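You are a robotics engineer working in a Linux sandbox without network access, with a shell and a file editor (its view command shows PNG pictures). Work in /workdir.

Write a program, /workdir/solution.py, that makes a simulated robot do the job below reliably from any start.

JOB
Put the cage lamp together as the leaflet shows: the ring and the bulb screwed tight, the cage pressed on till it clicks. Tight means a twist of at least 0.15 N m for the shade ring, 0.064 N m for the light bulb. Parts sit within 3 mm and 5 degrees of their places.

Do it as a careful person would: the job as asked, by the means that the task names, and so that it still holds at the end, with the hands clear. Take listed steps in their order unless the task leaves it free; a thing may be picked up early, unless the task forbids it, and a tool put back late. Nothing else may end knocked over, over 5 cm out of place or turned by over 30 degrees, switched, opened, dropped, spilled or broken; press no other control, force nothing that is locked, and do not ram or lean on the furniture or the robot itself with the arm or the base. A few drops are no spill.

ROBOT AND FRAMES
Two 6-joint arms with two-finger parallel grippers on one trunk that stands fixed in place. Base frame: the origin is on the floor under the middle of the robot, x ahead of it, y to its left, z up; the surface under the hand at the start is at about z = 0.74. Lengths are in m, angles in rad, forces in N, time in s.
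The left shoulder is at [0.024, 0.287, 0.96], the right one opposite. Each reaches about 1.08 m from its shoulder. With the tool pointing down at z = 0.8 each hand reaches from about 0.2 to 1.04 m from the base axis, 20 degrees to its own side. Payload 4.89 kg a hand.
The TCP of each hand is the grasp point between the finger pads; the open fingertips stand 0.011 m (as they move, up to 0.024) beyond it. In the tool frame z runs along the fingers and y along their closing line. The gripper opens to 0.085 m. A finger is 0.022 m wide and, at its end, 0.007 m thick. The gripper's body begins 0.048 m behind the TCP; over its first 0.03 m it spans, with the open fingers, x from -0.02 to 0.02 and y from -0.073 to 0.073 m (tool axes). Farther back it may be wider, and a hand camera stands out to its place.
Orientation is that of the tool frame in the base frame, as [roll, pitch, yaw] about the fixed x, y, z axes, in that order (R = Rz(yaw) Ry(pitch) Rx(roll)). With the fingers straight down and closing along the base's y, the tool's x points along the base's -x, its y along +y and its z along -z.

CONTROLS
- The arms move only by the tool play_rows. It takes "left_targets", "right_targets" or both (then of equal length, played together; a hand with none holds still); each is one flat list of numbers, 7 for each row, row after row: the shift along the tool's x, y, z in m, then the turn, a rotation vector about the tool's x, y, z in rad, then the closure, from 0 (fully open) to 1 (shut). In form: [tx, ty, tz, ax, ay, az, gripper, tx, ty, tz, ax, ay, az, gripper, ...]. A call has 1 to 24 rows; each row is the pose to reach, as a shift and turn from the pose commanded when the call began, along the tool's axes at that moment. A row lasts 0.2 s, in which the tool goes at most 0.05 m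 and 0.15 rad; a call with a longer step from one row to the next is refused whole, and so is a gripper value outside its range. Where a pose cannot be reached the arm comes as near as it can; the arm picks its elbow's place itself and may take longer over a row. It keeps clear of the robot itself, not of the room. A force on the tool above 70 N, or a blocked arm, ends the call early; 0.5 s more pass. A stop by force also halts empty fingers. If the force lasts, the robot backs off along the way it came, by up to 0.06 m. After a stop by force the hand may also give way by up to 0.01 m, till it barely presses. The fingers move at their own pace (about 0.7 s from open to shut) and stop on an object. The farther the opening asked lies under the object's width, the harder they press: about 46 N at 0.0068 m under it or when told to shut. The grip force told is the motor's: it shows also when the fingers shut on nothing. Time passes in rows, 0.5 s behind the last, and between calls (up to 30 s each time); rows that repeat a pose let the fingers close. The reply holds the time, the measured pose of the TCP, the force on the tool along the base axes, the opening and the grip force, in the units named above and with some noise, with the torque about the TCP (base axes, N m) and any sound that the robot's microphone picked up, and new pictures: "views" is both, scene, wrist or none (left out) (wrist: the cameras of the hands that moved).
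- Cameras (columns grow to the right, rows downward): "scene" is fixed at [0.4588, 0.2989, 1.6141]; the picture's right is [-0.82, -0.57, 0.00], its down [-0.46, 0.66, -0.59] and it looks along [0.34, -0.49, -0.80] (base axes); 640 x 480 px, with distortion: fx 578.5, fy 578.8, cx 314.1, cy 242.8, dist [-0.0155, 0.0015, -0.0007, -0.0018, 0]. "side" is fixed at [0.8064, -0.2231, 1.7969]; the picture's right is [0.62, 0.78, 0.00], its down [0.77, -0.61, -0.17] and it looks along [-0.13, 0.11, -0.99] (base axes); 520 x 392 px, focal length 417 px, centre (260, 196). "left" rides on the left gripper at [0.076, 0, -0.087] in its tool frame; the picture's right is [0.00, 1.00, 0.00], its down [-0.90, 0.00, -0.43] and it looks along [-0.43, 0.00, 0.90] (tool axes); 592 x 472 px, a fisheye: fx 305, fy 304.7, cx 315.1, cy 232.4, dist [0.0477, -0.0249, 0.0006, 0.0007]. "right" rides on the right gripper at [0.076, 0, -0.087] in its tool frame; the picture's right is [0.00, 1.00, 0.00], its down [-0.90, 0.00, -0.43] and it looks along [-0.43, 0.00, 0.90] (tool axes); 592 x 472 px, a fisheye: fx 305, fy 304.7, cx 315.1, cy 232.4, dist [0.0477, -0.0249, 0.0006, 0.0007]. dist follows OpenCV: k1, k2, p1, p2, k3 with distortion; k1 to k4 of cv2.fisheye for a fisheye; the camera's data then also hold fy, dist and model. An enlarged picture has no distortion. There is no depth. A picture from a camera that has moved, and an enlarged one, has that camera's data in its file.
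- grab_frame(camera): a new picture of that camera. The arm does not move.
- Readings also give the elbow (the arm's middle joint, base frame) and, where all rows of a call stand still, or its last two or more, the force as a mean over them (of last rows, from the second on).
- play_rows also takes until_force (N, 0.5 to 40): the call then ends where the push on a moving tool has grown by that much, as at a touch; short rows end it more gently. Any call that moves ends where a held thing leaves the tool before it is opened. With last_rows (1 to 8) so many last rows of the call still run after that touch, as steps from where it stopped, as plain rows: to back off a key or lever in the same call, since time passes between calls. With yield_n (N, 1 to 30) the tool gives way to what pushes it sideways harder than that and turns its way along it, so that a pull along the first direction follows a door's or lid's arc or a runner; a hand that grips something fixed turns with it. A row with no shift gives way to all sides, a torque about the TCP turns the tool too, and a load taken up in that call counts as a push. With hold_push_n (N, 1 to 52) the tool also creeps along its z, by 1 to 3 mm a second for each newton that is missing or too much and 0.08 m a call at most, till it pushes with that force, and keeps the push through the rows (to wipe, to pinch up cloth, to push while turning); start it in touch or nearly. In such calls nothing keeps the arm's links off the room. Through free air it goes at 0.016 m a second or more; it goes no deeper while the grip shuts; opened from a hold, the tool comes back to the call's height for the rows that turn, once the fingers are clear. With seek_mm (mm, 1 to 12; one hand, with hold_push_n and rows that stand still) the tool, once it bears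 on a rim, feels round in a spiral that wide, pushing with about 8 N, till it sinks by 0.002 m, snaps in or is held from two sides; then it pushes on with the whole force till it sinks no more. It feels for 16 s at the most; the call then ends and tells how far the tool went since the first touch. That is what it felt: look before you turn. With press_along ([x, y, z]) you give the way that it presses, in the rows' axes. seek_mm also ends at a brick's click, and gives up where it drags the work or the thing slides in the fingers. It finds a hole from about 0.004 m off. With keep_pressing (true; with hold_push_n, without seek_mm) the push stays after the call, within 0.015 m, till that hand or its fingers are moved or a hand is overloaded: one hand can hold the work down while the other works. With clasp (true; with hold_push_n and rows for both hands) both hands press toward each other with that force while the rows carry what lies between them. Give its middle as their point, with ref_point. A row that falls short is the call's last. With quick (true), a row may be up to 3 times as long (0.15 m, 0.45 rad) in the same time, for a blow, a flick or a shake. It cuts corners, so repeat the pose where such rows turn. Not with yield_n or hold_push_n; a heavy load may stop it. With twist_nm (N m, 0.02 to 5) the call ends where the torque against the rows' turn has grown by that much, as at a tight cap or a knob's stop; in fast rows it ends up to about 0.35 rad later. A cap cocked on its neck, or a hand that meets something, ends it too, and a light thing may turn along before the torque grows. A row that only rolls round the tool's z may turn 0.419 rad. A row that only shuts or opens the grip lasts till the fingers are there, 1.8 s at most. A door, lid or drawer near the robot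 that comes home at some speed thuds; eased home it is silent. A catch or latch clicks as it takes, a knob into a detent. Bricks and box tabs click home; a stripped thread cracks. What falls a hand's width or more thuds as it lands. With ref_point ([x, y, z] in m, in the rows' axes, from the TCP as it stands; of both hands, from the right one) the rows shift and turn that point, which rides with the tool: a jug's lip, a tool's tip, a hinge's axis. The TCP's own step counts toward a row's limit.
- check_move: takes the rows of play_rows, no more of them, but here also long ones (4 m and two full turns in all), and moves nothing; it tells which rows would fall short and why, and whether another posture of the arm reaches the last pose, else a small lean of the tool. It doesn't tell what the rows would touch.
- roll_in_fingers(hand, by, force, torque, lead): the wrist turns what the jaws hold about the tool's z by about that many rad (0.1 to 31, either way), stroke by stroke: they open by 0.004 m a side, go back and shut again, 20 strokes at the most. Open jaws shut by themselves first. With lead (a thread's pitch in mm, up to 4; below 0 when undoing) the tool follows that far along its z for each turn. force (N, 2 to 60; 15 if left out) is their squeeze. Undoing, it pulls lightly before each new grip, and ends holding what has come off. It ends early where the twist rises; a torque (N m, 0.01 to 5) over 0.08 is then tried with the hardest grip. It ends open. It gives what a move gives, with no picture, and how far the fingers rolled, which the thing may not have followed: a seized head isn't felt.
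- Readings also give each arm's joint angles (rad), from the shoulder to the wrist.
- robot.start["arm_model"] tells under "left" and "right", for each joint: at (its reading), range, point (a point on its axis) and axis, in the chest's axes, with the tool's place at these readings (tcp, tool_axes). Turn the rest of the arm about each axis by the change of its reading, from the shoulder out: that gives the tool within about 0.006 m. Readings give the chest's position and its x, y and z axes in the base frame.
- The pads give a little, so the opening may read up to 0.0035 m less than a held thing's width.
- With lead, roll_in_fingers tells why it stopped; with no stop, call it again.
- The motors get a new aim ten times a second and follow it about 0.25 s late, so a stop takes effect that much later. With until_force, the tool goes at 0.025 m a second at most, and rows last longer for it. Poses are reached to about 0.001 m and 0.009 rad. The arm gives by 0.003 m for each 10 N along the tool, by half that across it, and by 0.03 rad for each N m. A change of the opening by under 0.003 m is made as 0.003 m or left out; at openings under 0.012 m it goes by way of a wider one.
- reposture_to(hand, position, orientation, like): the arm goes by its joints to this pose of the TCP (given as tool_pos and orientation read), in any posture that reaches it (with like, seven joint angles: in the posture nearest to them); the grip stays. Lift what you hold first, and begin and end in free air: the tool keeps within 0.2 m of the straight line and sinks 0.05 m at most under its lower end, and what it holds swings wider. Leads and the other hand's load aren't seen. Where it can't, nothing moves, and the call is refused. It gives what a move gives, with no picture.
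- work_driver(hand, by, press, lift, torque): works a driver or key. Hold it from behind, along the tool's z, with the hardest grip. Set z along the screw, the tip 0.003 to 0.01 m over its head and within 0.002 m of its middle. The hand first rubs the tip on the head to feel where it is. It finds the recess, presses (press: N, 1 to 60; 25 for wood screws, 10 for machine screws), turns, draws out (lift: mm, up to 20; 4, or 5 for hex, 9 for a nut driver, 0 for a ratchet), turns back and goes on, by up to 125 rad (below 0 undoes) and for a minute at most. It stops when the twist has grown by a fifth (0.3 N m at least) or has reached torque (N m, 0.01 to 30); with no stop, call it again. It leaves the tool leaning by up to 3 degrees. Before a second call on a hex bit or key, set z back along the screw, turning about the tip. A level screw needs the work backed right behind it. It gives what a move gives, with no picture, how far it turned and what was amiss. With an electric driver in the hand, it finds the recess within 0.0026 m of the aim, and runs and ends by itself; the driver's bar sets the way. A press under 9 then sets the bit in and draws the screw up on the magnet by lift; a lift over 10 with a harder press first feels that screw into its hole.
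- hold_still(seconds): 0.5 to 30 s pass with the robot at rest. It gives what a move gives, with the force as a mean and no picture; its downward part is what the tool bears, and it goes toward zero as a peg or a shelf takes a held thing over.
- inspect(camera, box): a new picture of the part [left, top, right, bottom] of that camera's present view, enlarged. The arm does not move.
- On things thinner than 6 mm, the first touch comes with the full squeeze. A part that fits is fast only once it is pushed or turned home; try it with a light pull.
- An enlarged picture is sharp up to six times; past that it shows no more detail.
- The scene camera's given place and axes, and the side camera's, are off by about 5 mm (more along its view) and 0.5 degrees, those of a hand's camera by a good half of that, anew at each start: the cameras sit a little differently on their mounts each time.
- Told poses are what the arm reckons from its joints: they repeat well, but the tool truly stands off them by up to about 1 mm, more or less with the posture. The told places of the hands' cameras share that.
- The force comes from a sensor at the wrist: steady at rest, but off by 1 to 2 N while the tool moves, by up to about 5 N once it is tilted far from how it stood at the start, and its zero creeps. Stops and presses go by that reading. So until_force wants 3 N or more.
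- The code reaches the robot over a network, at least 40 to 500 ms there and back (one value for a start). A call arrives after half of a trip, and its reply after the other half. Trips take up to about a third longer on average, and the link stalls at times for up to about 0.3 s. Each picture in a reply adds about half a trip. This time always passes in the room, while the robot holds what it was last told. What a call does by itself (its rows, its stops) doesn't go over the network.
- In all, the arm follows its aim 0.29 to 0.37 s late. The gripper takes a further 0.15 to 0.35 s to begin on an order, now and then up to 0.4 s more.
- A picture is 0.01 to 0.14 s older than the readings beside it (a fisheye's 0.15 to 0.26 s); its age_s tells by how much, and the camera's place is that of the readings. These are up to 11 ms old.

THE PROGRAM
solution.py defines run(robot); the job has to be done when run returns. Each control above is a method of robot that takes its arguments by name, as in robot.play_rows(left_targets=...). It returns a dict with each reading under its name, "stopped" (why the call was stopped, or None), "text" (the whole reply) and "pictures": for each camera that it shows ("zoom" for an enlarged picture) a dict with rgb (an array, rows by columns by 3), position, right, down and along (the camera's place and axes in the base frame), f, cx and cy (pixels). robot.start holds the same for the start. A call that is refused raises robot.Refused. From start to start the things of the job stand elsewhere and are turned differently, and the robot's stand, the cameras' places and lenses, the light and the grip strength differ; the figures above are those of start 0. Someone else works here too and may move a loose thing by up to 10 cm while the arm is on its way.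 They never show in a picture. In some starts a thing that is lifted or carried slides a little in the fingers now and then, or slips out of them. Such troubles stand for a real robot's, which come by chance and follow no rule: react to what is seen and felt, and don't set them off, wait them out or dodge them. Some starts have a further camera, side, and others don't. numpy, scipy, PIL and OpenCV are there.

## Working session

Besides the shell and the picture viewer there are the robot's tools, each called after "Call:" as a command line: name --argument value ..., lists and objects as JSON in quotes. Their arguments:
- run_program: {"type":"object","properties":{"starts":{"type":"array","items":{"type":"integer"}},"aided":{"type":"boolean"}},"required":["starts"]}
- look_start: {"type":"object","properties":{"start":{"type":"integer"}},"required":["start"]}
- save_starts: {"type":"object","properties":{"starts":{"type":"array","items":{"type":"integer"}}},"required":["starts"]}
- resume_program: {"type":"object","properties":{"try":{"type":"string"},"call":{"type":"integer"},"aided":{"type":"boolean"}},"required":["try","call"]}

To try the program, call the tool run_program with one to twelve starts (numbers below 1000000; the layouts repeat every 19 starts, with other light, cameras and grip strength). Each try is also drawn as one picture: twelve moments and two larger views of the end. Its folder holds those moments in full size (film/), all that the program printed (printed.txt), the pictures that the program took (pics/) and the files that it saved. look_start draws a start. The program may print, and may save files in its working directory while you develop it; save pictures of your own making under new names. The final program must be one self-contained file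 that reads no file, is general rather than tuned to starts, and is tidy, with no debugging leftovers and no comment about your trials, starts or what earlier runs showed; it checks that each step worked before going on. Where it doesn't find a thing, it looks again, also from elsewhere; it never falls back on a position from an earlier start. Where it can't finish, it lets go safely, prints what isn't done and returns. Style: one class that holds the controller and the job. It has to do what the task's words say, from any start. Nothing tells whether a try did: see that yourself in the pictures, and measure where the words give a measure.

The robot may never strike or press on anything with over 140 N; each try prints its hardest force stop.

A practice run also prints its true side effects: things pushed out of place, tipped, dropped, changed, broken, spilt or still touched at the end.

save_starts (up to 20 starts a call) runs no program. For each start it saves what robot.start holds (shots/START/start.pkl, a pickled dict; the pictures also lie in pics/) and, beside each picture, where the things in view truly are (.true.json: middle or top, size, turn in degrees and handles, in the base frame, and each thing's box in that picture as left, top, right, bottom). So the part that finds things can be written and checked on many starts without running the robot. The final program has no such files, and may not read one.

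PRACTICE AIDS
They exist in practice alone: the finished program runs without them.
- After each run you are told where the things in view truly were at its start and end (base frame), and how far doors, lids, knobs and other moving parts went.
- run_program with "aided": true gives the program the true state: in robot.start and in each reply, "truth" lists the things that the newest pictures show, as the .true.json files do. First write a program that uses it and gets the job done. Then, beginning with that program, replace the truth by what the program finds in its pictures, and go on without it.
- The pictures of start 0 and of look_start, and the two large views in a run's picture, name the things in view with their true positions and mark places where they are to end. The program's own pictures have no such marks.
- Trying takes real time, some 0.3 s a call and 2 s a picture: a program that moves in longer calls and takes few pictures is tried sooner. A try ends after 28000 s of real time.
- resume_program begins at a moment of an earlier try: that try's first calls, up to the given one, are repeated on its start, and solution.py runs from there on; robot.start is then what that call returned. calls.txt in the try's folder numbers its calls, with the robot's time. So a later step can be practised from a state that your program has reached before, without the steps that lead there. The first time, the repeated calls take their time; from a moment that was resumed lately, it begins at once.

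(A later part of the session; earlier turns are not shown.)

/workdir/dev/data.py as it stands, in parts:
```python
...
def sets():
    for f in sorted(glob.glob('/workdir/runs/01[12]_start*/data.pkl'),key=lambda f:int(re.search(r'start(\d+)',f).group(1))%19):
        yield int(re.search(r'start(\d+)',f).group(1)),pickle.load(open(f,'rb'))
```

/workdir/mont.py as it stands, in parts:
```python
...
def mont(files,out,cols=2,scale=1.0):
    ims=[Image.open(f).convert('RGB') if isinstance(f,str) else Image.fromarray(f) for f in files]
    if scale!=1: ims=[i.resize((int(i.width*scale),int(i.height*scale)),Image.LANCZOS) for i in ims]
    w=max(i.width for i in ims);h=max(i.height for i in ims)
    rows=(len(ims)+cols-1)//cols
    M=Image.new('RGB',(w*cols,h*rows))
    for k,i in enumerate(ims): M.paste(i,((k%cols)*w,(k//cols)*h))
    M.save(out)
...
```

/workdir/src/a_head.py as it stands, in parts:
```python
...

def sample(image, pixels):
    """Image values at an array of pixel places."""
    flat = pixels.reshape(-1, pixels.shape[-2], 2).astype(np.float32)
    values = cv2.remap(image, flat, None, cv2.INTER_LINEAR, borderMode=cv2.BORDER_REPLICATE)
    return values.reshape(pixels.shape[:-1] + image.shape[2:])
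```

```bash
cd /workdir && cat src/b_motion.py src/c_fit.py build.sh
```

```text
class LampAssembler:
    """The controller of both arms and their cameras, and the job."""

    def __init__(self, robot):
        self.robot = robot
        self.reading = robot.start
        self.model = robot.start["arm_model"]
        self.chest = np.array(robot.start["chest position"])
        self.lens = {hand: robot.start["pictures"][hand] for hand in HANDS}
        self.closure = {hand: 0.0 for hand in HANDS}
        self.mount = {hand: np.zeros(6) for hand in HANDS}
        self.table = 0.74
        self.solids = {name: distance_field(outlines) for name, outlines in PROFILES.items()}
        self.wires = cage_wires()

    # ---------------------------------------------------------------- arms

    def call(self, control, **arguments):
        reply = getattr(self.robot, control)(**arguments)
        if "left_tool_pos" in reply:
            self.reading = reply
        return reply

    def pose(self, hand):
        return (np.array(self.reading[hand + "_tool_pos"]),
                Rotation.from_euler("xyz", self.reading[hand + "_orientation"]).as_matrix())

    def joints(self, hand):
        return np.array(self.reading[hand + "_joint angles"])

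    def forward(self, hand, joints):
        """The tool's place and axes at these joint angles, and its Jacobian."""
        arm = self.model[hand]
        points, lines = np.array(arm["point"]), np.array(arm["axis"])
        turns = turn(lines * (joints - arm["at"])[:, None])
        rotation, shift = np.eye(3), self.chest
        for k, point in enumerate(points.copy()):
            points[k], lines[k] = rotation @ point + shift, rotation @ lines[k]
            rotation = rotation @ turns[k]
            shift = points[k] - rotation @ point
        place = rotation @ arm["tcp"] + shift
        return place, rotation @ np.array(arm["tool_axes"]).T, np.hstack([np.cross(lines, place - points), lines]).T

    def solve(self, hand, place, tool, spare=0.0):
        """Joint angles for a pose in the arm's usual posture, or None where it is out of reach."""
        arm = self.model[hand]
        joints = np.array(arm["at"])
        for step in range(30):
            at, now, jacobian = self.forward(hand, joints)
            swing = turn_between(now[:, 2], tool[:, 2])
            miss = np.r_[place - at, Rotation.from_matrix(swing).as_rotvec()]
            rest = (swing @ now).T @ tool
            joints[6] += np.arctan2(rest[1, 0], rest[0, 0]) * np.sign(jacobian[3:, 6] @ now[:, 2])
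            if np.abs(miss).max() < 1e-4:
                break
            change = jacobian.T @ np.linalg.solve(jacobian @ jacobian.T + 1e-5 * np.eye(6), miss)
            joints += change * min(1.0, 0.4 / np.abs(change).max())
        else:
            return None
        joints[6] = (joints[6] + np.pi) % (2 * np.pi) - np.pi
        low, high = np.array(arm["range"]).T
        margin = np.array([0.05, 0.05, -1.0, 0.1, 0.05, 0.05, 0.03]) + spare
        return joints if np.all((joints > low + margin) & (joints < high - margin) | (low == high)) else None

    def play(self, hand, poses, **options):
        """Runs through poses in the base frame, one a row."""
        place, tool = self.pose(hand)
        for first in range(0, len(poses), 24):
            rows = []
            for at, to in poses[first:first + 24]:
                rows += [*(tool.T @ (at - place)), *Rotation.from_matrix(tool.T @ to).as_rotvec(), self.closure[hand]]
            reply = self.call("play_rows", **{hand + "_targets": [float(v) for v in rows]}, **options)
            if reply["stopped"]:
                break
            place, tool = at, to
        return reply

    def move(self, hand, place=None, tool=None, step=0.035, settle=1, **options):
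        """Goes straight to a pose; a wide turn goes the way round that the wrist allows."""
        start, now = self.pose(hand)
        place = start if place is None else np.asarray(place, float)
        tool = now if tool is None else tool
        swing = Rotation.from_matrix(now.T @ tool).as_rotvec()
        shares = np.linspace(0, 1, 25)
        if np.linalg.norm(swing) > 0.3:
            first, last = self.joints(hand), self.solve(hand, place, tool)
            if last is None:
                raise RuntimeError(f"a pose is out of the {hand} hand's reach")
            way = [now] + [self.forward(hand, first + s * (last - first))[1] for s in shares[1:-1]] + [tool]
        else:
            way = [now @ turn(s * swing) for s in shares]
        way = Rotation.from_matrix(way)
        fastest = (way[:-1].inv() * way[1:]).magnitude().max() * 24
        count = max(1, int(np.ceil(max(np.linalg.norm(place - start) / step, fastest / 0.14))))
        rows = np.arange(1, count + 1) / count
        poses = list(zip(start + rows[:, None] * (place - start), Slerp(shares, way)(rows).as_matrix()))
        return self.play(hand, poses + [(place, tool)] * settle, **options)

    def shift(self, hand, by, **options):
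        return self.move(hand, self.pose(hand)[0] + by, **options)

    def set_opening(self, hand, opening):
        """Opens or shuts the fingers and returns the opening reached."""
        self.closure[hand] = float(np.clip(1 - opening / FULL_OPENING, 0, 1))
        self.call("play_rows", **{hand + "_targets": [0.0] * 6 + [self.closure[hand]]})
        return self.reading[hand + "_width"]

    # ------------------------------------------------------------- cameras

    def mounted(self, picture, mount=None):
        """The picture with its camera's place and axes corrected for how it sits on its mount."""
        mount = self.mount[picture["hand"]] if mount is None else mount
        tool = picture["tool"]
        picture["position"] = picture["told_position"] + tool @ mount[:3]
        picture["axes"] = turn(tool @ mount[3:]) @ picture["told_axes"]
        return picture

    def picture(self, hand, raw):
        told = np.column_stack([raw["right"], raw["down"], raw["along"]])
        place, tool = self.pose(hand)
        return self.mounted(dict(raw, hand=hand, told_position=np.array(raw["position"]), told_axes=told,
                                 place=place, tool=tool, opening=self.reading[hand + "_width"]))

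    def wide_view(self, hand):
        return self.picture(hand, self.call("grab_frame", camera=hand)["pictures"][hand])

    def camera_at(self, hand, place, tool):
        """The hand camera's data with the tool at this pose."""
        lens = self.lens[hand]
        start = Rotation.from_euler("xyz", self.robot.start[hand + "_orientation"]).as_matrix()
        told = np.column_stack([lens["right"], lens["down"], lens["along"]])
        return dict(lens, position=place + tool @ CAMERA_PLACE, axes=tool @ start.T @ told)

    def close_view(self, hand, middle, radius):
        """An enlarged picture of the ball of this radius round a point."""
        camera = self.camera_at(hand, *self.pose(hand))
        height, width = camera["rgb"].shape[:2]
        size = np.array([width, height])
        half = np.clip(camera["f"] * radius / np.linalg.norm(middle - camera["position"]) / height, 0.085, 0.4) * size
        centre = np.clip(project(camera, middle), half, size - half)
        box = [int(round(v)) for v in np.r_[centre - half, centre + half]]
        return self.picture(hand, self.call("inspect", camera=hand, box=box)["pictures"]["zoom"])

    # ------------------------------------------------------ fitting shapes

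    def distance(self, field, pose, points):
        """How far points lie outside a round thing, from its distance field."""
        local = (points - pose[0]) @ pose[1]
        spot = np.stack([np.hypot(local[..., 0], local[..., 1]), local[..., 2] + 0.03], -1)
        within = np.clip(spot, 0, (np.array(field.shape[::-1]) - 1) * CELL)
        cells = np.round(within / CELL).astype(int)
        return field[cells[..., 1], cells[..., 0]] + np.linalg.norm(spot - within, axis=-1)

    def behind_fingers(self, picture, points):
        """Which points the camera's own gripper hides."""
        local = (points - picture["place"]) @ picture["tool"]
        eye = (picture["position"] - picture["place"]) @ picture["tool"]
        hidden = np.zeros(local.shape[:-1], bool)
        for x in np.linspace(-0.0125, 0.0125, 5):
            share = (eye[0] - x) / np.maximum(eye[0] - local[..., 0], 1e-6)
            y, z = np.abs(eye[1] + share * (local[..., 1] - eye[1])), eye[2] + share * (local[..., 2] - eye[2])
            inner, outer = finger_sides(picture["opening"], z)
            hidden |= (share < 1) & (z < fingertip(picture["opening"]) + 0.002) & (y > inner - 0.001) & (y < outer + 0.004)
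        return hidden

    def outline(self, name, pose, picture, others):
        """Visible edge points of a thing, their normals across the view, and whether each borders black metal."""
        eye = (picture["position"] - pose[0]) @ pose[1]
        points, normals = [], []
        for radius, height in RIMS[name]:
            angles = np.linspace(0, 2 * np.pi, int(min(96, 3000 * radius)), endpoint=False)
            points.append(circle(radius, height, angles))
            normals.append(np.cross(circle(1.0, 0.0, angles + np.pi / 2), eye - points[-1]))
        for profile in PROFILES[name]:
            spots, ways = along(profile, 0.001 if name == "bulb" else 0.003)
            if name == "bulb":
                ways = unit(cv2.GaussianBlur(ways, (1, 9), 2.0, borderType=cv2.BORDER_REPLICATE))
            keep = ways[:, 1] > 0.05
            (radius, height), (inward, outward) = spots[keep].T, ways[keep].T
            cosine = (radius + inward * (eye[2] - height) / outward) / max(np.hypot(*eye[:2]), 1e-6)
            seen = np.abs(cosine) < 1
            for side in (-1, 1):
                angles = np.arctan2(eye[1], eye[0]) + side * np.arccos(cosine[seen])
                points.append(circle(radius[seen], height[seen], angles))
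                normals.append(circle(outward[seen], -inward[seen], angles))
        black = np.zeros(sum(map(len, points)), bool)
        if name == "cage":
            middles, ways = self.wires
            across = unit(np.cross(ways, eye - middles))
            points += [middles + WIRE_RADIUS * across, middles - WIRE_RADIUS * across]
            normals += [across, -across]
            black = np.r_[black, np.ones(2 * len(middles), bool)]
        points, normals = pose[0] + np.vstack(points) @ pose[1].T, unit(np.vstack(normals)) @ pose[1].T
        rays = points[:, None] + unit(picture["position"] - points)[:, None] * np.arange(0.002, 0.09, 0.002)[:, None]
        shown = ~self.behind_fingers(picture, points)
        for other, place in {**others, name: pose}.items():
            shown &= self.distance(self.solids[other], place, rays).min(1) > (-0.0007 if other == name else 0.0005)
        pixels = project(picture, points)
        shown &= np.all((pixels > 3) & (pixels < np.array(picture["rgb"].shape[1::-1]) - 4), 1)
        return points[shown], normals[shown], black[shown]

    def edge_strength(self, picture, points, normals, black, offsets):
        """How strong an edge lies at each offset along each normal, from 0 to 1."""
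        if "smooth" not in picture:
            picture["smooth"] = cv2.GaussianBlur(picture["rgb"].astype(np.float32), (0, 0), 0.7)
        spots = points[:, None] + normals[:, None] * offsets[:, None]
        tangents = np.cross(normals, unit(picture["position"] - points))[:, None]
        colours = sum(sample(picture["smooth"], project(picture, spots + s * tangents)) for s in (-0.0007, 0, 0.0007)) / 3
        pixel = np.linalg.norm(points - picture["position"], axis=1).mean() / picture["f"]
        step = offsets[1] - offsets[0]
        blur = max(1.0, pixel / step)
        slope = np.gradient(gaussian_filter1d(colours, blur, axis=1), axis=1) * 2 * blur
        level = gaussian_filter1d(colours.mean(2), 6 * blur, axis=1) + 25
        light = slope.mean(2)
        contrast = np.sqrt(light ** 2 + 3 * ((slope - light[..., None]) ** 2).sum(2)) / level
        contrast = np.where(black[:, None], np.maximum(light, 0) / level, contrast)
        return contrast ** 2 / (contrast ** 2 + 0.06 ** 2), contrast

    def edge_rows(self, name, pose, pictures, others, reach):
        """For all edge points: how each follows a change of pose, and the edges found beside it."""
        offsets = np.linspace(-reach, reach, 81)
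        middle = pose[0] + pose[1][:, 2] * MIDDLE[name]
        rows = []
        for picture in pictures:
            points, normals, black = self.outline(name, pose, picture, others)
            if len(points):
                rows.append((np.hstack([normals, np.cross(points - middle, normals)]),
                             *self.edge_strength(picture, points, normals, black, offsets)))
        return ([np.concatenate(column) for column in zip(*rows)] if rows else [np.zeros((0, 6))] * 3) + [offsets]

    @staticmethod
    def nearest_edges(strength, contrast, offsets, width):
        """The offset of the best edge near each point, and its weight."""
        peaks = (contrast[:, 1:-1] >= contrast[:, :-2]) & (contrast[:, 1:-1] > contrast[:, 2:])
        worth = peaks * (strength * contrast ** 0.5)[:, 1:-1] * np.exp(-0.5 * (offsets[1:-1] / width) ** 2)
        rows, best = np.arange(len(worth)), worth.argmax(1) + 1
        before, top, after = (contrast[rows, best + k] for k in (-1, 0, 1))
        between = np.clip(0.5 * (after - before) / np.maximum(2 * top - before - after, 1e-9), -0.5, 0.5)
        found = offsets[best] + between * (offsets[1] - offsets[0])
        return found, strength[rows, best] * (worth.max(1) > 0) / (1 + (found / width) ** 2) ** 2

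    @staticmethod
    def changed(name, pose, change):
        """A pose shifted, and turned about the thing's middle."""
        middle = pose[0] + pose[1][:, 2] * MIDDLE[name] + change[:3]
        rotation = turn(change[3:]) @ pose[1]
        return middle - rotation[:, 2] * MIDDLE[name], rotation

    def fit(self, name, pose, pictures, shift, tilt, others=None):
        """Fits a thing's shape to the edges in pictures, from a pose that may be off by about shift and tilt.

        Returns the pose and the share of its outline that lies on edges.
        """
        others = others or {}
        spread = np.r_[np.broadcast_to(shift, 3), np.broadcast_to(tilt, 3)] + 1e-7
        pixel = np.mean([np.linalg.norm(pose[0] - p["position"]) / p["f"] for p in pictures])
        random = np.random.default_rng(0)
        total = np.zeros(6)
        for share in (1.0, 0.5, 0.25):
            reach = max(0.002, 2.5 * share * (spread[:3].max() + 0.03 * spread[3:].max()))
            rows, strength, _, offsets = self.edge_rows(name, pose, pictures, others, reach)
            if len(rows) < 20:
                return pose, 0.0
            strength = gaussian_filter1d(strength, 1.5, axis=1) - 0.7 * gaussian_filter1d(strength, 8, axis=1)
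            mean, scatter = np.zeros(6), np.diag((share * spread) ** 2)
            for count in (1200, 400, 400, 300):
                tries = mean + random.standard_normal((count, 6)) @ np.linalg.cholesky(scatter).T
                cells = np.clip((tries @ rows.T / reach + 1) * 40 + 0.5, 0, 80).astype(int)
                scores = strength[np.arange(len(rows)), cells].mean(1) - 0.001 * (((total + tries) / spread) ** 2).sum(1)
                best = tries[np.argsort(-scores)[:25]]
                mean, scatter = best[:8].mean(0), np.cov(best.T) + np.diag((0.05 * share * spread) ** 2)
            pose, total = self.changed(name, pose, mean), total + mean
        for width in (0.001, 0.0007, 0.0005, 0.0005):
            width = max(width, 1.2 * pixel)
            rows, strength, contrast, offsets = self.edge_rows(name, pose, pictures, others, 4 * width)
            if len(rows) < 20:
                return pose, 0.0
            found, weight = self.nearest_edges(strength, contrast, offsets, width)
            prior = (2 * width / spread) ** 2
            change = np.linalg.solve(rows.T * weight @ rows + np.diag(prior), rows.T @ (weight * found) - prior * total)
            pose, total = self.changed(name, pose, change), total + change
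        return pose, float(weight.mean())

    def calibrate(self, hand, pictures, base):
        """Finds how a hand's camera sits on its mount from views of the socket. Returns the base's pose and the fit."""
        spread = np.array([0.003] * 3 + [0.005] * 3 + [0.01] * 3)
        rims = []
        for picture in pictures:
            pose, score = self.fit("base", base, [picture], 0.004, 0.004)
            rims.append((pose[0] + UP * SOCKET_TOP - picture["position"]) @ picture["axes"] if score > 0.3 else None)
        pairs = [(picture, rim) for picture, rim in zip(pictures, rims) if rim is not None]

        def misses(x):
            off = [(base[0] + x[6:] + UP * SOCKET_TOP - self.mounted(picture, x[:6])["position"]) @ picture["axes"] - rim
                   for picture, rim in pairs]
            flat = [o - 0.8 * unit(rim) * np.dot(o, unit(rim)) for o, (_, rim) in zip(off, pairs)]
            return np.r_[np.ravel(flat) / 0.0002, x / spread]

        best = least_squares(misses, np.zeros(9), x_scale=spread, loss="soft_l1").x
        miss = np.abs(misses(best)[:-9]).max() * 0.0002 if len(pairs) >= len(pictures) - 1 else np.inf
        return best[:6], (base[0] + best[6:], base[1]), miss
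#!/bin/bash
cd /workdir; cat src/a_head.py src/a2_shapes.py $(ls src/[b-z]*.py) > dev/lamp.py
```

```bash
cd /workdir && cat solution.py dev/data.py dev/fake.py dev/viz.py dev/rimmap.py dev/lib.py; cat /tmp/c3.py; cat mont.py last.sh; nproc; free -g
```

```text
import sys,pickle
sys.path.insert(0,'/workdir/dev')
from core0 import *
class D(LampAssembler):
    truth={}
    def call(s,c,**a):
        r=super().call(c,**a)
        for t in r.get('truth') or []: s.truth[t['name']]=t
        if r.get('stopped') and 'changed by' not in r['stopped']: print('STOP',r['stopped'])
        return r
def run(robot):
    d=D(robot); T=d.truth
    for t in robot.start['truth']: T[t['name']]=t
    C=lambda n:np.array(T[n]['centre'])
    out=[]
    def keep(tag,p): out.append((tag,p,dict(T)))
    for h,y in(('left',0.25),('right',-0.27)):
        d.move(h,[0.78,y,1.08],pointing_down(),settle=2); keep('survey',d.wide_view(h))
    def look(h,n,yaw,dist,rad):
        c=C(n)
        for tilt in np.arange(0,0.8,0.1):
            base=np.array(d.model[h]['point'][0]); out_=unit((c-base)*[1,1,0])
            R=turn(np.cross(out_,UP)*tilt)@pointing_down(yaw)
            p=c-R@(CAMERA_PLACE+dist*unit([-0.25,0,1]))
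            if d.solve(h,p,R,0.1) is not None: break
        else: print('no view',n); return
        d.move(h,p,R,settle=2); keep(n,d.close_view(h,c,rad))
    for n in('brass sleeve','enamel shade'): look('left',n,0,0.26 if 'shade' in n else 0.22,0.1 if 'shade' in n else 0.055)
    d.move('left',[0.6,0.35,1.0],pointing_down())
    for n in('shade ring','light bulb','wire cage'):
        for yaw in((0,) if 'ring' in n else(-0.9,0.9)): look('right',n,yaw,0.25,{'s':0.055,'l':0.065,'w':0.08}[n[0]])
    b=C('lamp base'); h='left' if b[1]>0 else 'right'
    if h=='left': d.move('right',[0.6,-0.35,1.0],pointing_down())
    look(h,'lamp base',0,0.25,0.09); b=C('lamp base')
    d.move(h,[b[0],b[1],0.9],pointing_down()); d.move(h,[b[0],b[1],0.815]); d.set_opening(h,0)
    w=np.array([0.71,np.clip(b[1]*0.5,-0.09,0.05),0.824])
    d.shift(h,UP*0.01); d.move(h,w); d.shift(h,-UP*0.014,step=0.004,until_force=6); d.set_opening(h,0.085); d.shift(h,UP*0.08)
    top=np.array([w[0],w[1],0.822])
    for h in([h]+[k for k in HANDS if k!=h]):
        o=top-np.array(d.model[h]['point'][0]); az=np.arctan2(o[1],o[0])
        for yaw,hh,tilt,way in[(-2,0.04,0,0),(-1.2,0.13,0,0),(0,0.04,0,0),(2,0.04,0,0),(1.2,0.13,0,0),(0.6,0.06,0.6,0.9),(-0.6,0.06,0.6,-0.9)]:
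            R=turn(np.cross(heading(az+way),UP)*tilt)@pointing_down(az+yaw)
            d.move(h,top-R[:,2]*hh,R,settle=2); keep('calib',d.close_view(h,top,0.035))
        d.move(h,[0.6,0.35 if h=='left' else -0.35,1.0],pointing_down())
    pickle.dump(out,open('data.pkl','wb'))
import pickle,glob,re
def sets():
    for f in sorted(glob.glob('/workdir/runs/01[12]_start*/data.pkl'),key=lambda f:int(re.search(r'start(\d+)',f).group(1))%19):
        yield int(re.search(r'start(\d+)',f).group(1)),pickle.load(open(f,'rb'))
import pickle
class Fake:
    def __init__(s,n=0): s.start=pickle.load(open(f'/workdir/shots/{n}/start.pkl','rb'))
from lamp import *
def draw(d,pic,items,others=None,scale=1):
    im=pic['rgb'].copy()
    if scale!=1: im=cv2.resize(im,None,fx=scale,fy=scale,interpolation=cv2.INTER_CUBIC)
    for name,pose in items:
        P,N,B=d.outline(name,pose,pic,others or {})
        for u in (project(pic,P)+0.5)*scale-0.5: cv2.circle(im,tuple(np.round(u*16).astype(int)),14,(255,0,0),-1,cv2.LINE_AA,4)
    return im
def label(im,t):
    cv2.putText(im,t,(4,16),0,0.55,(0,0,0),3); cv2.putText(im,t,(4,16),0,0.55,(255,255,0),1); return im
from viz import *
def rimmap(d,items,rr,hh,vis=None):
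    """items: (pose,pic). mean normal gradient along circle (r,h)"""
    A=np.zeros((len(hh),len(rr))); W=np.zeros_like(A)
    a=np.linspace(0,2*np.pi,40,endpoint=False)
    R,H,An=np.meshgrid(rr,hh,a)
    L=circle(R,H,An); Tn=circle(1.0,0.0,An+np.pi/2)
    for pose,p in items:
        im=cv2.GaussianBlur(p['rgb'].astype(np.float32),(0,0),1.0)
        P=pose[0]+L@pose[1].T; T=Tn@pose[1].T
        u=project(p,P); t=unit(project(p,P+1e-4*T)-u); n=np.stack([-t[...,1],t[...,0]],-1)
        c1,c2=sample(im,u+n),sample(im,u-n); c3,c4=sample(im,u+t),sample(im,u-t)
        g=(np.linalg.norm(c1-c2,axis=-1)-2*np.linalg.norm(c3-c4,axis=-1)).clip(0)/((c1+c2).mean(-1)/2+25)
        ok=((u>2)&(u<np.array(im.shape[1::-1])-3)).all(-1)
        A+=(ok*g/(g+0.08)).sum(-1); W+=ok.sum(-1)
    return A/np.maximum(W,1)
def show(A,rr,hh,prof,k):
    im=cv2.applyColorMap((np.clip(A/A.max(),0,1)**1.3*255).astype(np.uint8),cv2.COLORMAP_INFERNO)[::-1,:,::-1]
    im=cv2.resize(im,None,fx=k,fy=k,interpolation=cv2.INTER_CUBIC); dr=rr[1]-rr[0]
    f=lambda r,h:(int(((r-rr[0])/dr+0.5)*k),int(((hh[-1]-h)/dr+0.5)*k))
    for o in prof: cv2.polylines(im,[np.array([f(*q) for q in o])],True,(0,255,0),1)
    st=0.002 if rr[-1]-rr[0]<0.016 else 0.005 if rr[-1]-rr[0]<0.05 else 0.01
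    for r in np.arange(0,0.1,st): x=f(r,0)[0]; cv2.line(im,(x,0),(x,6),(255,255,255)); cv2.putText(im,'%d'%round(r*1000),(x-6,18),0,0.35,(255,255,255))
    for h in np.arange(0,0.12,st): y=f(0,h)[1]; cv2.line(im,(0,y),(6,y),(255,255,255)); cv2.putText(im,'%d'%round(h*1000),(8,y+3),0,0.35,(255,255,255))
    return im
def peaks(A,rr,hh,n=8):
    from scipy.ndimage import maximum_filter
    i,j=np.nonzero(A==maximum_filter(A,7)); o=np.argsort(-A[i,j])[:n]
    return [(round(rr[j[k]]*1000,2).item(),round(hh[i[k]]*1000,2).item(),round(A[i[k],j[k]],2).item()) for k in o]
import numpy as np, cv2
from scipy.spatial.transform import Rotation as Rot
np.set_printoptions(precision=4,suppress=True,linewidth=200)
def unit(v): v=np.asarray(v,float); return v/np.linalg.norm(v)
def rv(v): return Rot.from_rotvec(v).as_matrix()
def frame(z,xhint):
    z=unit(z); x=unit(np.asarray(xhint,float)-z*np.dot(xhint,z)); return np.column_stack([x,np.cross(z,x),z])
def down(yaw=0): return frame([0,0,-1],[-np.cos(yaw),-np.sin(yaw),0])
class Dev:
    def __init__(s,robot):
        s.r=robot; s.last=robot.start if 'left_tool_pos' in robot.start else robot.hold_still(seconds=0.5); s.grip={'left':0.,'right':0.}
        for h in s.grip:
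            if s.last[h+'_grip_force']>5: s.grip[h]=1.
            else: s.grip[h]=float(np.clip(1-s.last[h+'_width']/0.085,0,1))
        s.truth={}
        s.upd(robot.start)
    def upd(s,r):
        if 'left_tool_pos' in r: s.last=r
        for t in r.get('truth',[]) or []: s.truth[t['name']]=t
        return r
    def pose(s,h): return np.array(s.last[h+'_tool_pos']),Rot.from_euler('xyz',s.last[h+'_orientation']).as_matrix()
    def brief(s,h,tag=''):
        r=s.last
        extra=[l for l in r['text'].split('\n') if not l.startswith(('left_','right_','chest','clock'))]
        print(tag,'t=%.1f'%r['clock'],h,r[h+'_tool_pos'],r[h+'_orientation'],'F',r[h+'_contact_force'],'T',r[h+'_torque'],'w',r[h+'_width'],'g',r[h+'_grip_force'],[e[:400].replace("the commanded pose now lies on the row's line, as far along as the tool got",'') for e in extra if not e.startswith('truth') and 'joints allow' not in e])
    def move(s,h,p=None,R=None,g=None,step=0.04,turn=0.13,hold=0,**kw):
        p0,R0=s.pose(h)
        p=p0 if p is None else np.asarray(p,float); R=R0 if R is None else R
        if g is not None: s.grip[h]=g
        w=Rot.from_matrix(R0.T@R).as_rotvec()
        n=max(1,int(np.ceil(max(np.linalg.norm(p-p0)/step,np.linalg.norm(w)/turn))))
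        P=[(p0+(p-p0)*k/n,R0@rv(w*k/n)) for k in range(1,n+1)]+[(p,R)]*hold
        while P:
            ch,P=P[:24],P[24:]
            rows=[]
            for q,Q in ch: rows+=list(R0.T@(q-p0))+list(Rot.from_matrix(R0.T@Q).as_rotvec())+[s.grip[h]]
            r=s.upd(s.r.play_rows(**{h+'_targets':[float(x) for x in rows]},**kw))
            p0,R0=ch[-1]
            if r['stopped']: break
        return r
    def rel(s,h,d,**kw): return s.move(h,s.pose(h)[0]+np.array(d),**kw)
    def width(s,h,w,**kw): return s.move(h,g=float(np.clip(1-w/0.085,0,1)),**kw)
    def cam(s,name):
        return s.upd(s.r.grab_frame(camera=name))['pictures'][name]
    def zoom(s,name,pic,P,rad):
        c=project(pic,np.array(P)[None])[0]; d=np.linalg.norm(np.array(P)-pic['position']); k=pic['f']*rad/d
        H,W=pic['rgb'].shape[:2]
        b=[max(0,c[0]-k*W/H),max(0,c[1]-k),min(W,c[0]+k*W/H),min(H,c[1]+k)]
        return s.upd(s.r.inspect(camera=name,box=[int(round(x)) for x in b]))['pictures']['zoom']
    def tr(s,*ns,cam='side'):
        s.cam(cam)
        for n in ns: print('   TRUE',n,s.truth[n]['centre'],s.truth[n]['yaw'],s.truth[n]['tilt'])
    def C(s,n): return np.array(s.truth[n]['centre'])
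def project(pic,P):
    A=np.array([pic['right'],pic['down'],pic['along']])
    q=(P-pic['position'])@A.T
    x,y=q[...,0]/q[...,2],q[...,1]/q[...,2]
    m=pic.get('model')
    if m=='fisheye':
        r=np.hypot(q[...,0],q[...,1])+1e-12; t=np.arctan2(r,q[...,2]); k=pic['dist']
        td=t*(1+k[0]*t**2+k[1]*t**4+k[2]*t**6+k[3]*t**8); x,y=q[...,0]/r*td,q[...,1]/r*td
    elif m=='radial':
        k1,k2,p1,p2,k3=pic['dist']; r2=x*x+y*y; f=1+k1*r2+k2*r2**2+k3*r2**3
        x,y=x*f+2*p1*x*y+p2*(r2+2*x*x),y*f+p1*(r2+2*y*y)+2*p2*x*y
    return np.stack([pic['f']*x+pic['cx'],pic.get('fy',pic['f'])*y+pic['cy']],-1)
import sys,time,pickle; sys.path[:0]=['/workdir/dev','/workdir']
from rimmap import *; from data import sets; from mont import mont; from fake import Fake
np.set_printoptions(precision=1,suppress=True,linewidth=200)
d=LampAssembler(Fake(0)); M=pickle.load(open('dev/mounts.pkl','rb'))
ims=[];ov=[]
for tag,name,h0,rr,hh,k in[('brass sleeve','sleeve',0.015,np.arange(0.016,0.03,0.0002),np.arange(-0.003,0.035,0.0002),2),('enamel shade','shade',0.018,np.arange(0.015,0.083,0.0003),np.arange(-0.003,0.042,0.0003),2),('shade ring','ring',0.009,np.arange(0.016,0.03,0.0002),np.arange(-0.003,0.022,0.0002),3)]:
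    items=[];E=[]
    for n,D in sets():
        p,T=[(p,T) for t,p,T in D if t==tag][0]; d.mounted(p,M[n,p['hand']])
        c=np.array(T[tag]['centre']); pose=(c-UP*h0,np.eye(3))
        f,s=d.fit(name,pose,[p],[0.003,0.003,0.002],0.15 if name=='ring' else 0.01); items.append((f,p))
        E.append([*(f[0]+f[1][:,2]*h0-c)*1000,np.degrees(angle_between(f[1][:,2],UP))-T[tag]['tilt'],s*10])
    E=np.array(E); print(name,'mean',E.mean(0),'sd',E.std(0),'max',np.abs(E).max(0),'min score',E[:,4].min())
    A=rimmap(d,items,rr,hh); print(peaks(A,rr,hh)); ims.append(show(A,rr,hh,PROFILES[name],k)); ov.append(draw(d,items[3][1],[(name,items[3][0])]))
mont(ims+ov,'v/a.png',3,0.9)
import sys
from PIL import Image
def mont(files,out,cols=2,scale=1.0):
    ims=[Image.open(f).convert('RGB') if isinstance(f,str) else Image.fromarray(f) for f in files]
    if scale!=1: ims=[i.resize((int(i.width*scale),int(i.height*scale)),Image.LANCZOS) for i in ims]
    w=max(i.width for i in ims);h=max(i.height for i in ims)
    rows=(len(ims)+cols-1)//cols
    M=Image.new('RGB',(w*cols,h*rows))
    for k,i in enumerate(ims): M.paste(i,((k%cols)*w,(k//cols)*h))
    M.save(out)
if __name__=='__main__':
    mont(sys.argv[4:],sys.argv[1],int(sys.argv[2]),float(sys.argv[3]))
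#!/bin/bash
P=$(ls -d runs/* | tail -1); echo $P; sed 's/\["[a-z]* joints allow[^"]*"/[/; s/the commanded pose now lies on the row.s line, as far along as the tool got//g' $P/printed.txt | cut -c1-${1:-330}
2
               total        used        free      shared  buff/cache   available
Mem:               3           0           3           0           0           3
Swap:              0           0           0
```

```bash
cd /workdir && python - <<'E'
import sys; sys.path[:0]=['dev','.']
from data import sets; from mont import mont
S=list(sets())
ims=[]
for n,D in S[:3]:
    ims+=[p['rgb'] for t,p,T in D if t=='survey']
mont(ims,'v/a.png',2,1.0)
E
ls runs; cat runs/009_start1/calls.txt | tail -12 | cut -c1-200
```

```text
002_start0
003_start12
004_start1
005_start1
006_start1
007_start1
008_start1
009_start1
010_start0
010_start7
011_start0
011_start1
011_start2
011_start3
011_start4
011_start5
011_start6
011_start7
011_start8
011_start9
012_start29
012_start30
012_start31
012_start32
012_start33
012_start34
012_start35
012_start36
012_start37
153 393.4 s play_rows
154 393.5 s grab_frame
155 395.1 s play_rows
156 396.6 s play_rows
157 398.2 s play_rows
158 399.7 s play_rows
159 399.8 s grab_frame
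160 401.4 s play_rows
161 403.0 s play_rows
162 404.7 s play_rows
163 405.9 s play_rows
164 406.0 s grab_frame
```

View /workdir/v/a.png

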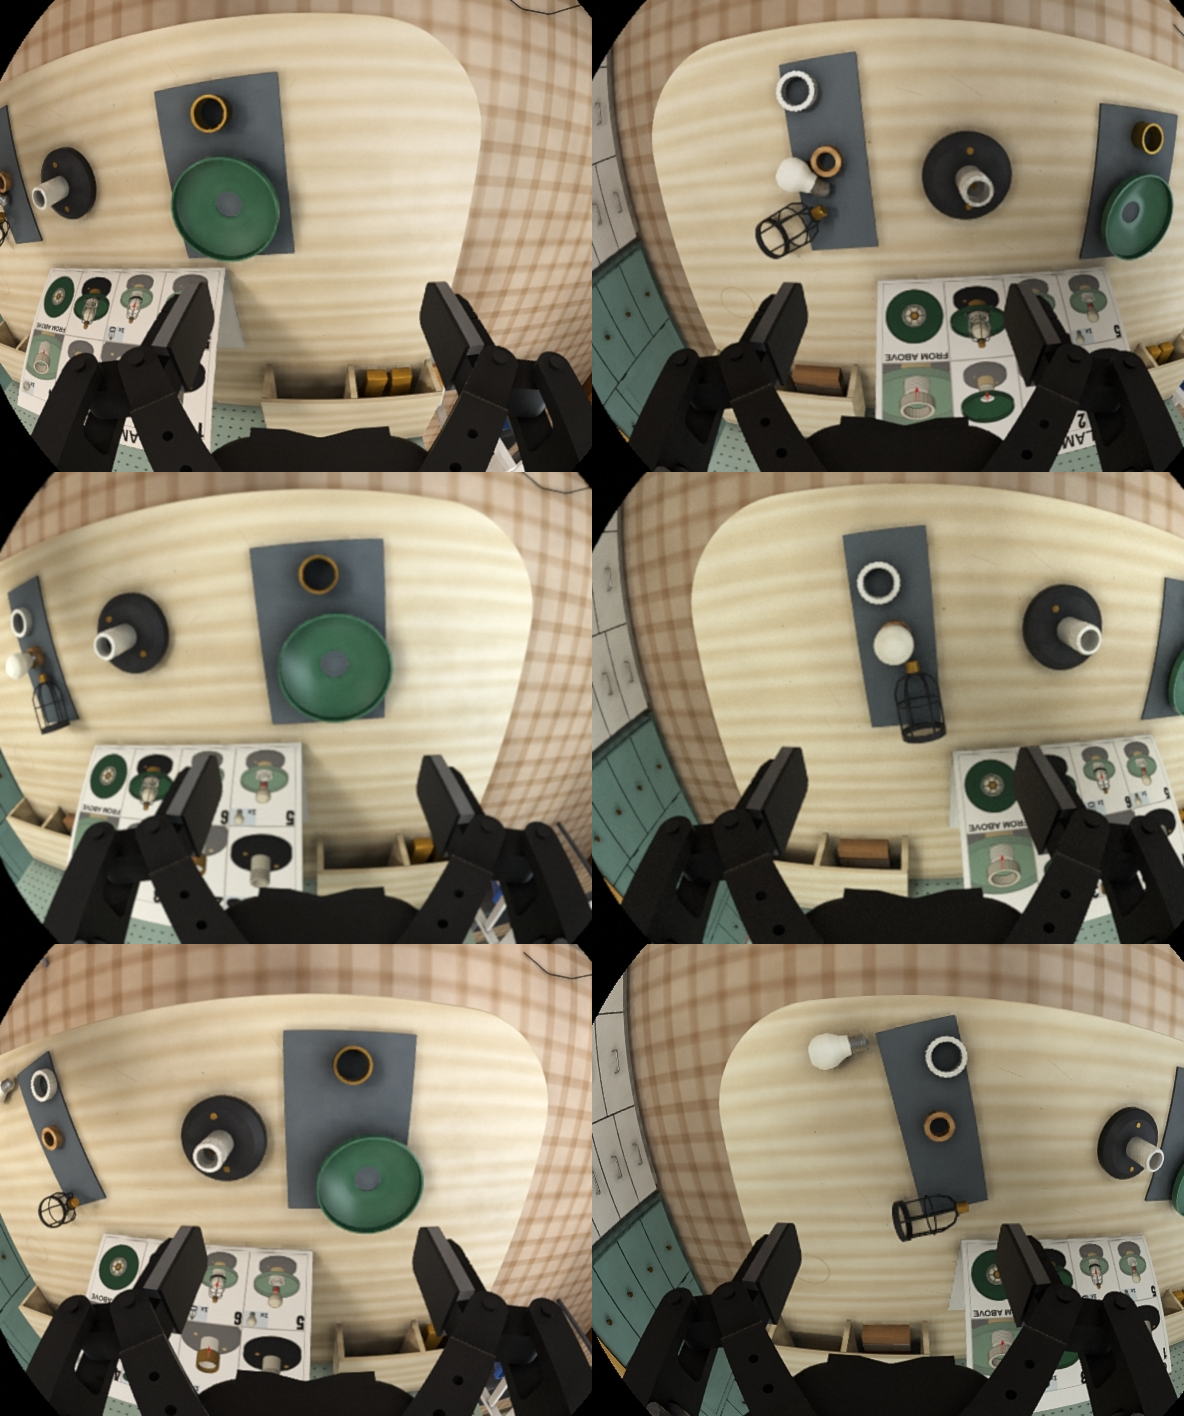

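View /workdir/start0/pics/000_scene.png

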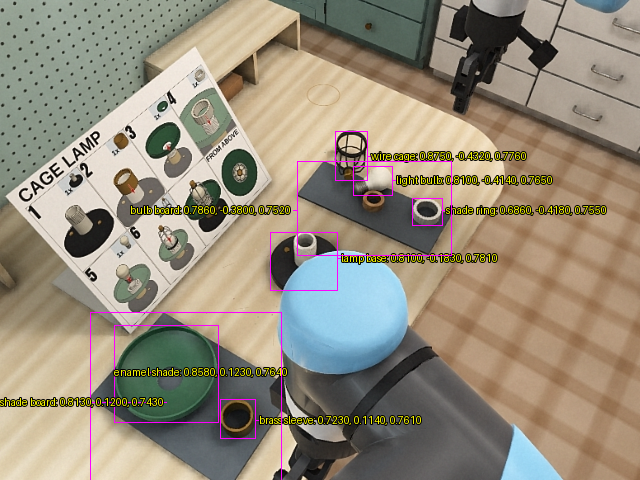

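```bash
cd /workdir && python - <<'E'
import re
s=open('src/a_head.py').read()
old=s[s.index('def sample('):]
new='''def sample(image, pixels):
    """Image values at an array of pixel places."""
    count = pixels.size // 2
    flat = np.zeros((count // 1024 + 1, 1024, 2), np.float32)
    flat.reshape(-1, 2)[:count] = pixels.reshape(-1, 2)
    values = cv2.remap(image, flat, None, cv2.INTER_LINEAR, borderMode=cv2.BORDER_REPLICATE)
    return values.reshape(-1, *image.shape[2:])[:count].reshape(pixels.shape[:-1] + image.shape[2:])


'''
open('src/a_head.py','w').write(s.replace(old,new))
E
./build.sh; time python /tmp/c3.py
```

```text
sleeve mean [-0.   0.2 -1.2  0.2  6.5] sd [0.8 0.9 0.4 0.  0.1] max [1.7 1.6 2.  0.3 6.9] min score 6.365466658830027
[(20.8, 28.0, 0.85), (24.6, 30.2, 0.82), (23.4, 20.2, 0.53), (20.4, 1.4, 0.49), (18.2, 9.2, 0.4), (26.0, 13.2, 0.38), (25.4, 14.8, 0.37), (19.6, 18.6, 0.37)]
shade mean [-0.4  0.1 -0.5  0.1  8.2] sd [0.7 0.9 0.6 0.  0.1] max [1.6 1.8 1.6 0.1 8.3] min score 8.10257859247739
[(74.7, 36.9, 0.85), (78.0, 36.3, 0.77), (20.4, 3.0, 0.74), (75.9, 21.6, 0.69), (78.6, 29.4, 0.66), (18.6, 2.1, 0.64), (19.5, 7.2, 0.63), (20.1, -2.4, 0.61)]
ring mean [-0.6  0.2  1.8  0.6  6.7] sd [0.7 0.9 0.5 0.9 0.2] max [1.7 1.9 2.7 1.4 7. ] min score 6.353251146691749
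[(19.8, 17.6, 0.76), (26.6, 18.6, 0.69), (19.6, 1.8, 0.48), (19.8, 0.8, 0.48), (19.0, 5.0, 0.46), (19.0, 9.6, 0.45), (19.0, 7.6, 0.43), (26.4, -3.0, 0.34)]
real	0m14.165s
user	0m18.201s
sys	0m0.919s
```

View /workdir/v/a.png

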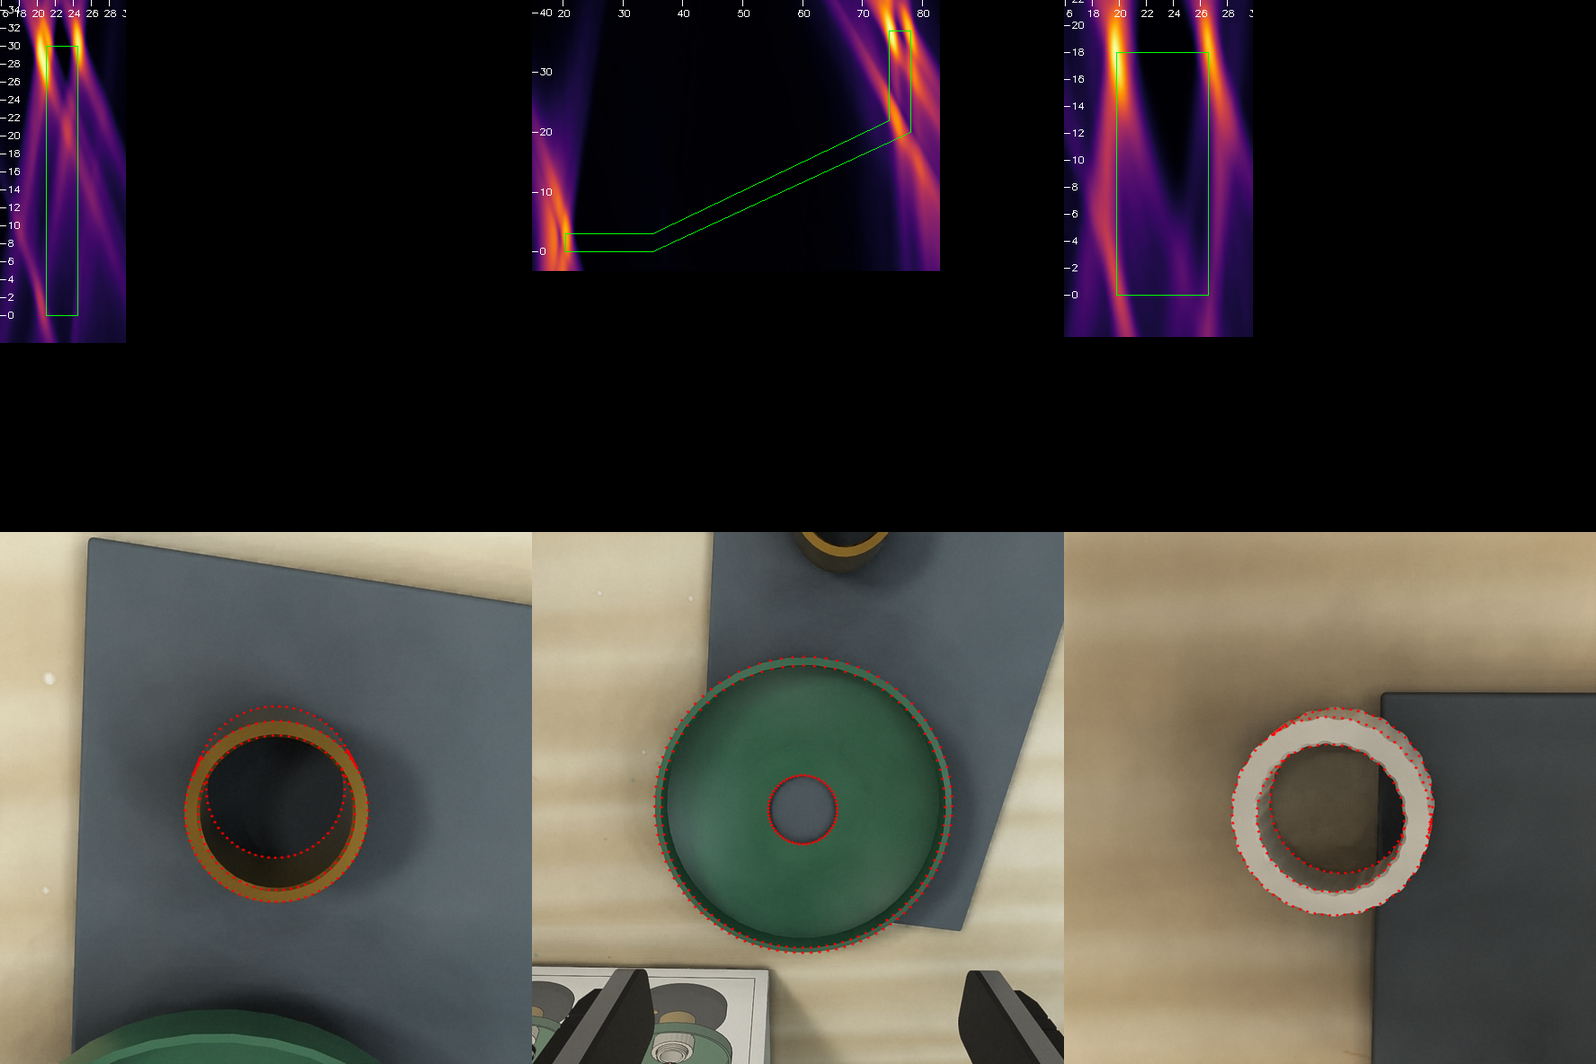

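```bash
cd /workdir && python - <<'E'
import sys; sys.path[:0]=['dev','.']
from data import sets; from mont import mont
S=list(sets())
for n,D in S[:4]:
    T=D[1][2]
    for k in('light bulb','wire cage'): print(n,T[k])
print(list(T))
ims=[]
for n,D in S[:3]:
    ims+=[p['rgb'] for t,p,T in D if t in('light bulb','wire cage')]
mont(ims,'v/a.png',4,0.8)
E
```

```text
0 {'name': 'light bulb', 'centre': [0.81, -0.414, 0.765], 'size': [0.046, 0.046, 0.08], 'yaw': 4.0, 'tilt': 78, 'foot_top_z': [0.729, 0.801]}
0 {'name': 'wire cage', 'centre': [0.875, -0.432, 0.776], 'size': [0.066, 0.066, 0.109], 'yaw': -152.0, 'tilt': 85, 'foot_top_z': [0.733, 0.82]}
1 {'name': 'light bulb', 'centre': [0.799, -0.288, 0.786], 'size': [0.046, 0.046, 0.08], 'yaw': 6.0, 'tilt': 0, 'foot_top_z': [0.746, 0.826]}
1 {'name': 'wire cage', 'centre': [0.883, -0.257, 0.776], 'size': [0.066, 0.066, 0.109], 'yaw': -79.0, 'tilt': 103, 'foot_top_z': [0.732, 0.821]}
2 {'name': 'light bulb', 'centre': [0.711, -0.356, 0.76], 'size': [0.046, 0.046, 0.08], 'yaw': -177.0, 'tilt': 78, 'foot_top_z': [0.719, 0.8]}
2 {'name': 'wire cage', 'centre': [0.953, -0.226, 0.778], 'size': [0.066, 0.066, 0.109], 'yaw': -161.0, 'tilt': 84, 'foot_top_z': [0.739, 0.817]}
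3 {'name': 'light bulb', 'centre': [0.83, -0.17, 0.786], 'size': [0.046, 0.046, 0.08], 'yaw': 0.0, 'tilt': 0, 'foot_top_z': [0.746, 0.826]}
3 {'name': 'wire cage', 'centre': [0.925, -0.207, 0.776], 'size': [0.066, 0.066, 0.109], 'yaw': 54.0, 'tilt': 103, 'foot_top_z': [0.732, 0.821]}
['lamp base', 'brass sleeve', 'enamel shade', 'shade ring', 'light bulb', 'wire cage', 'bulb board', 'shade board']
```

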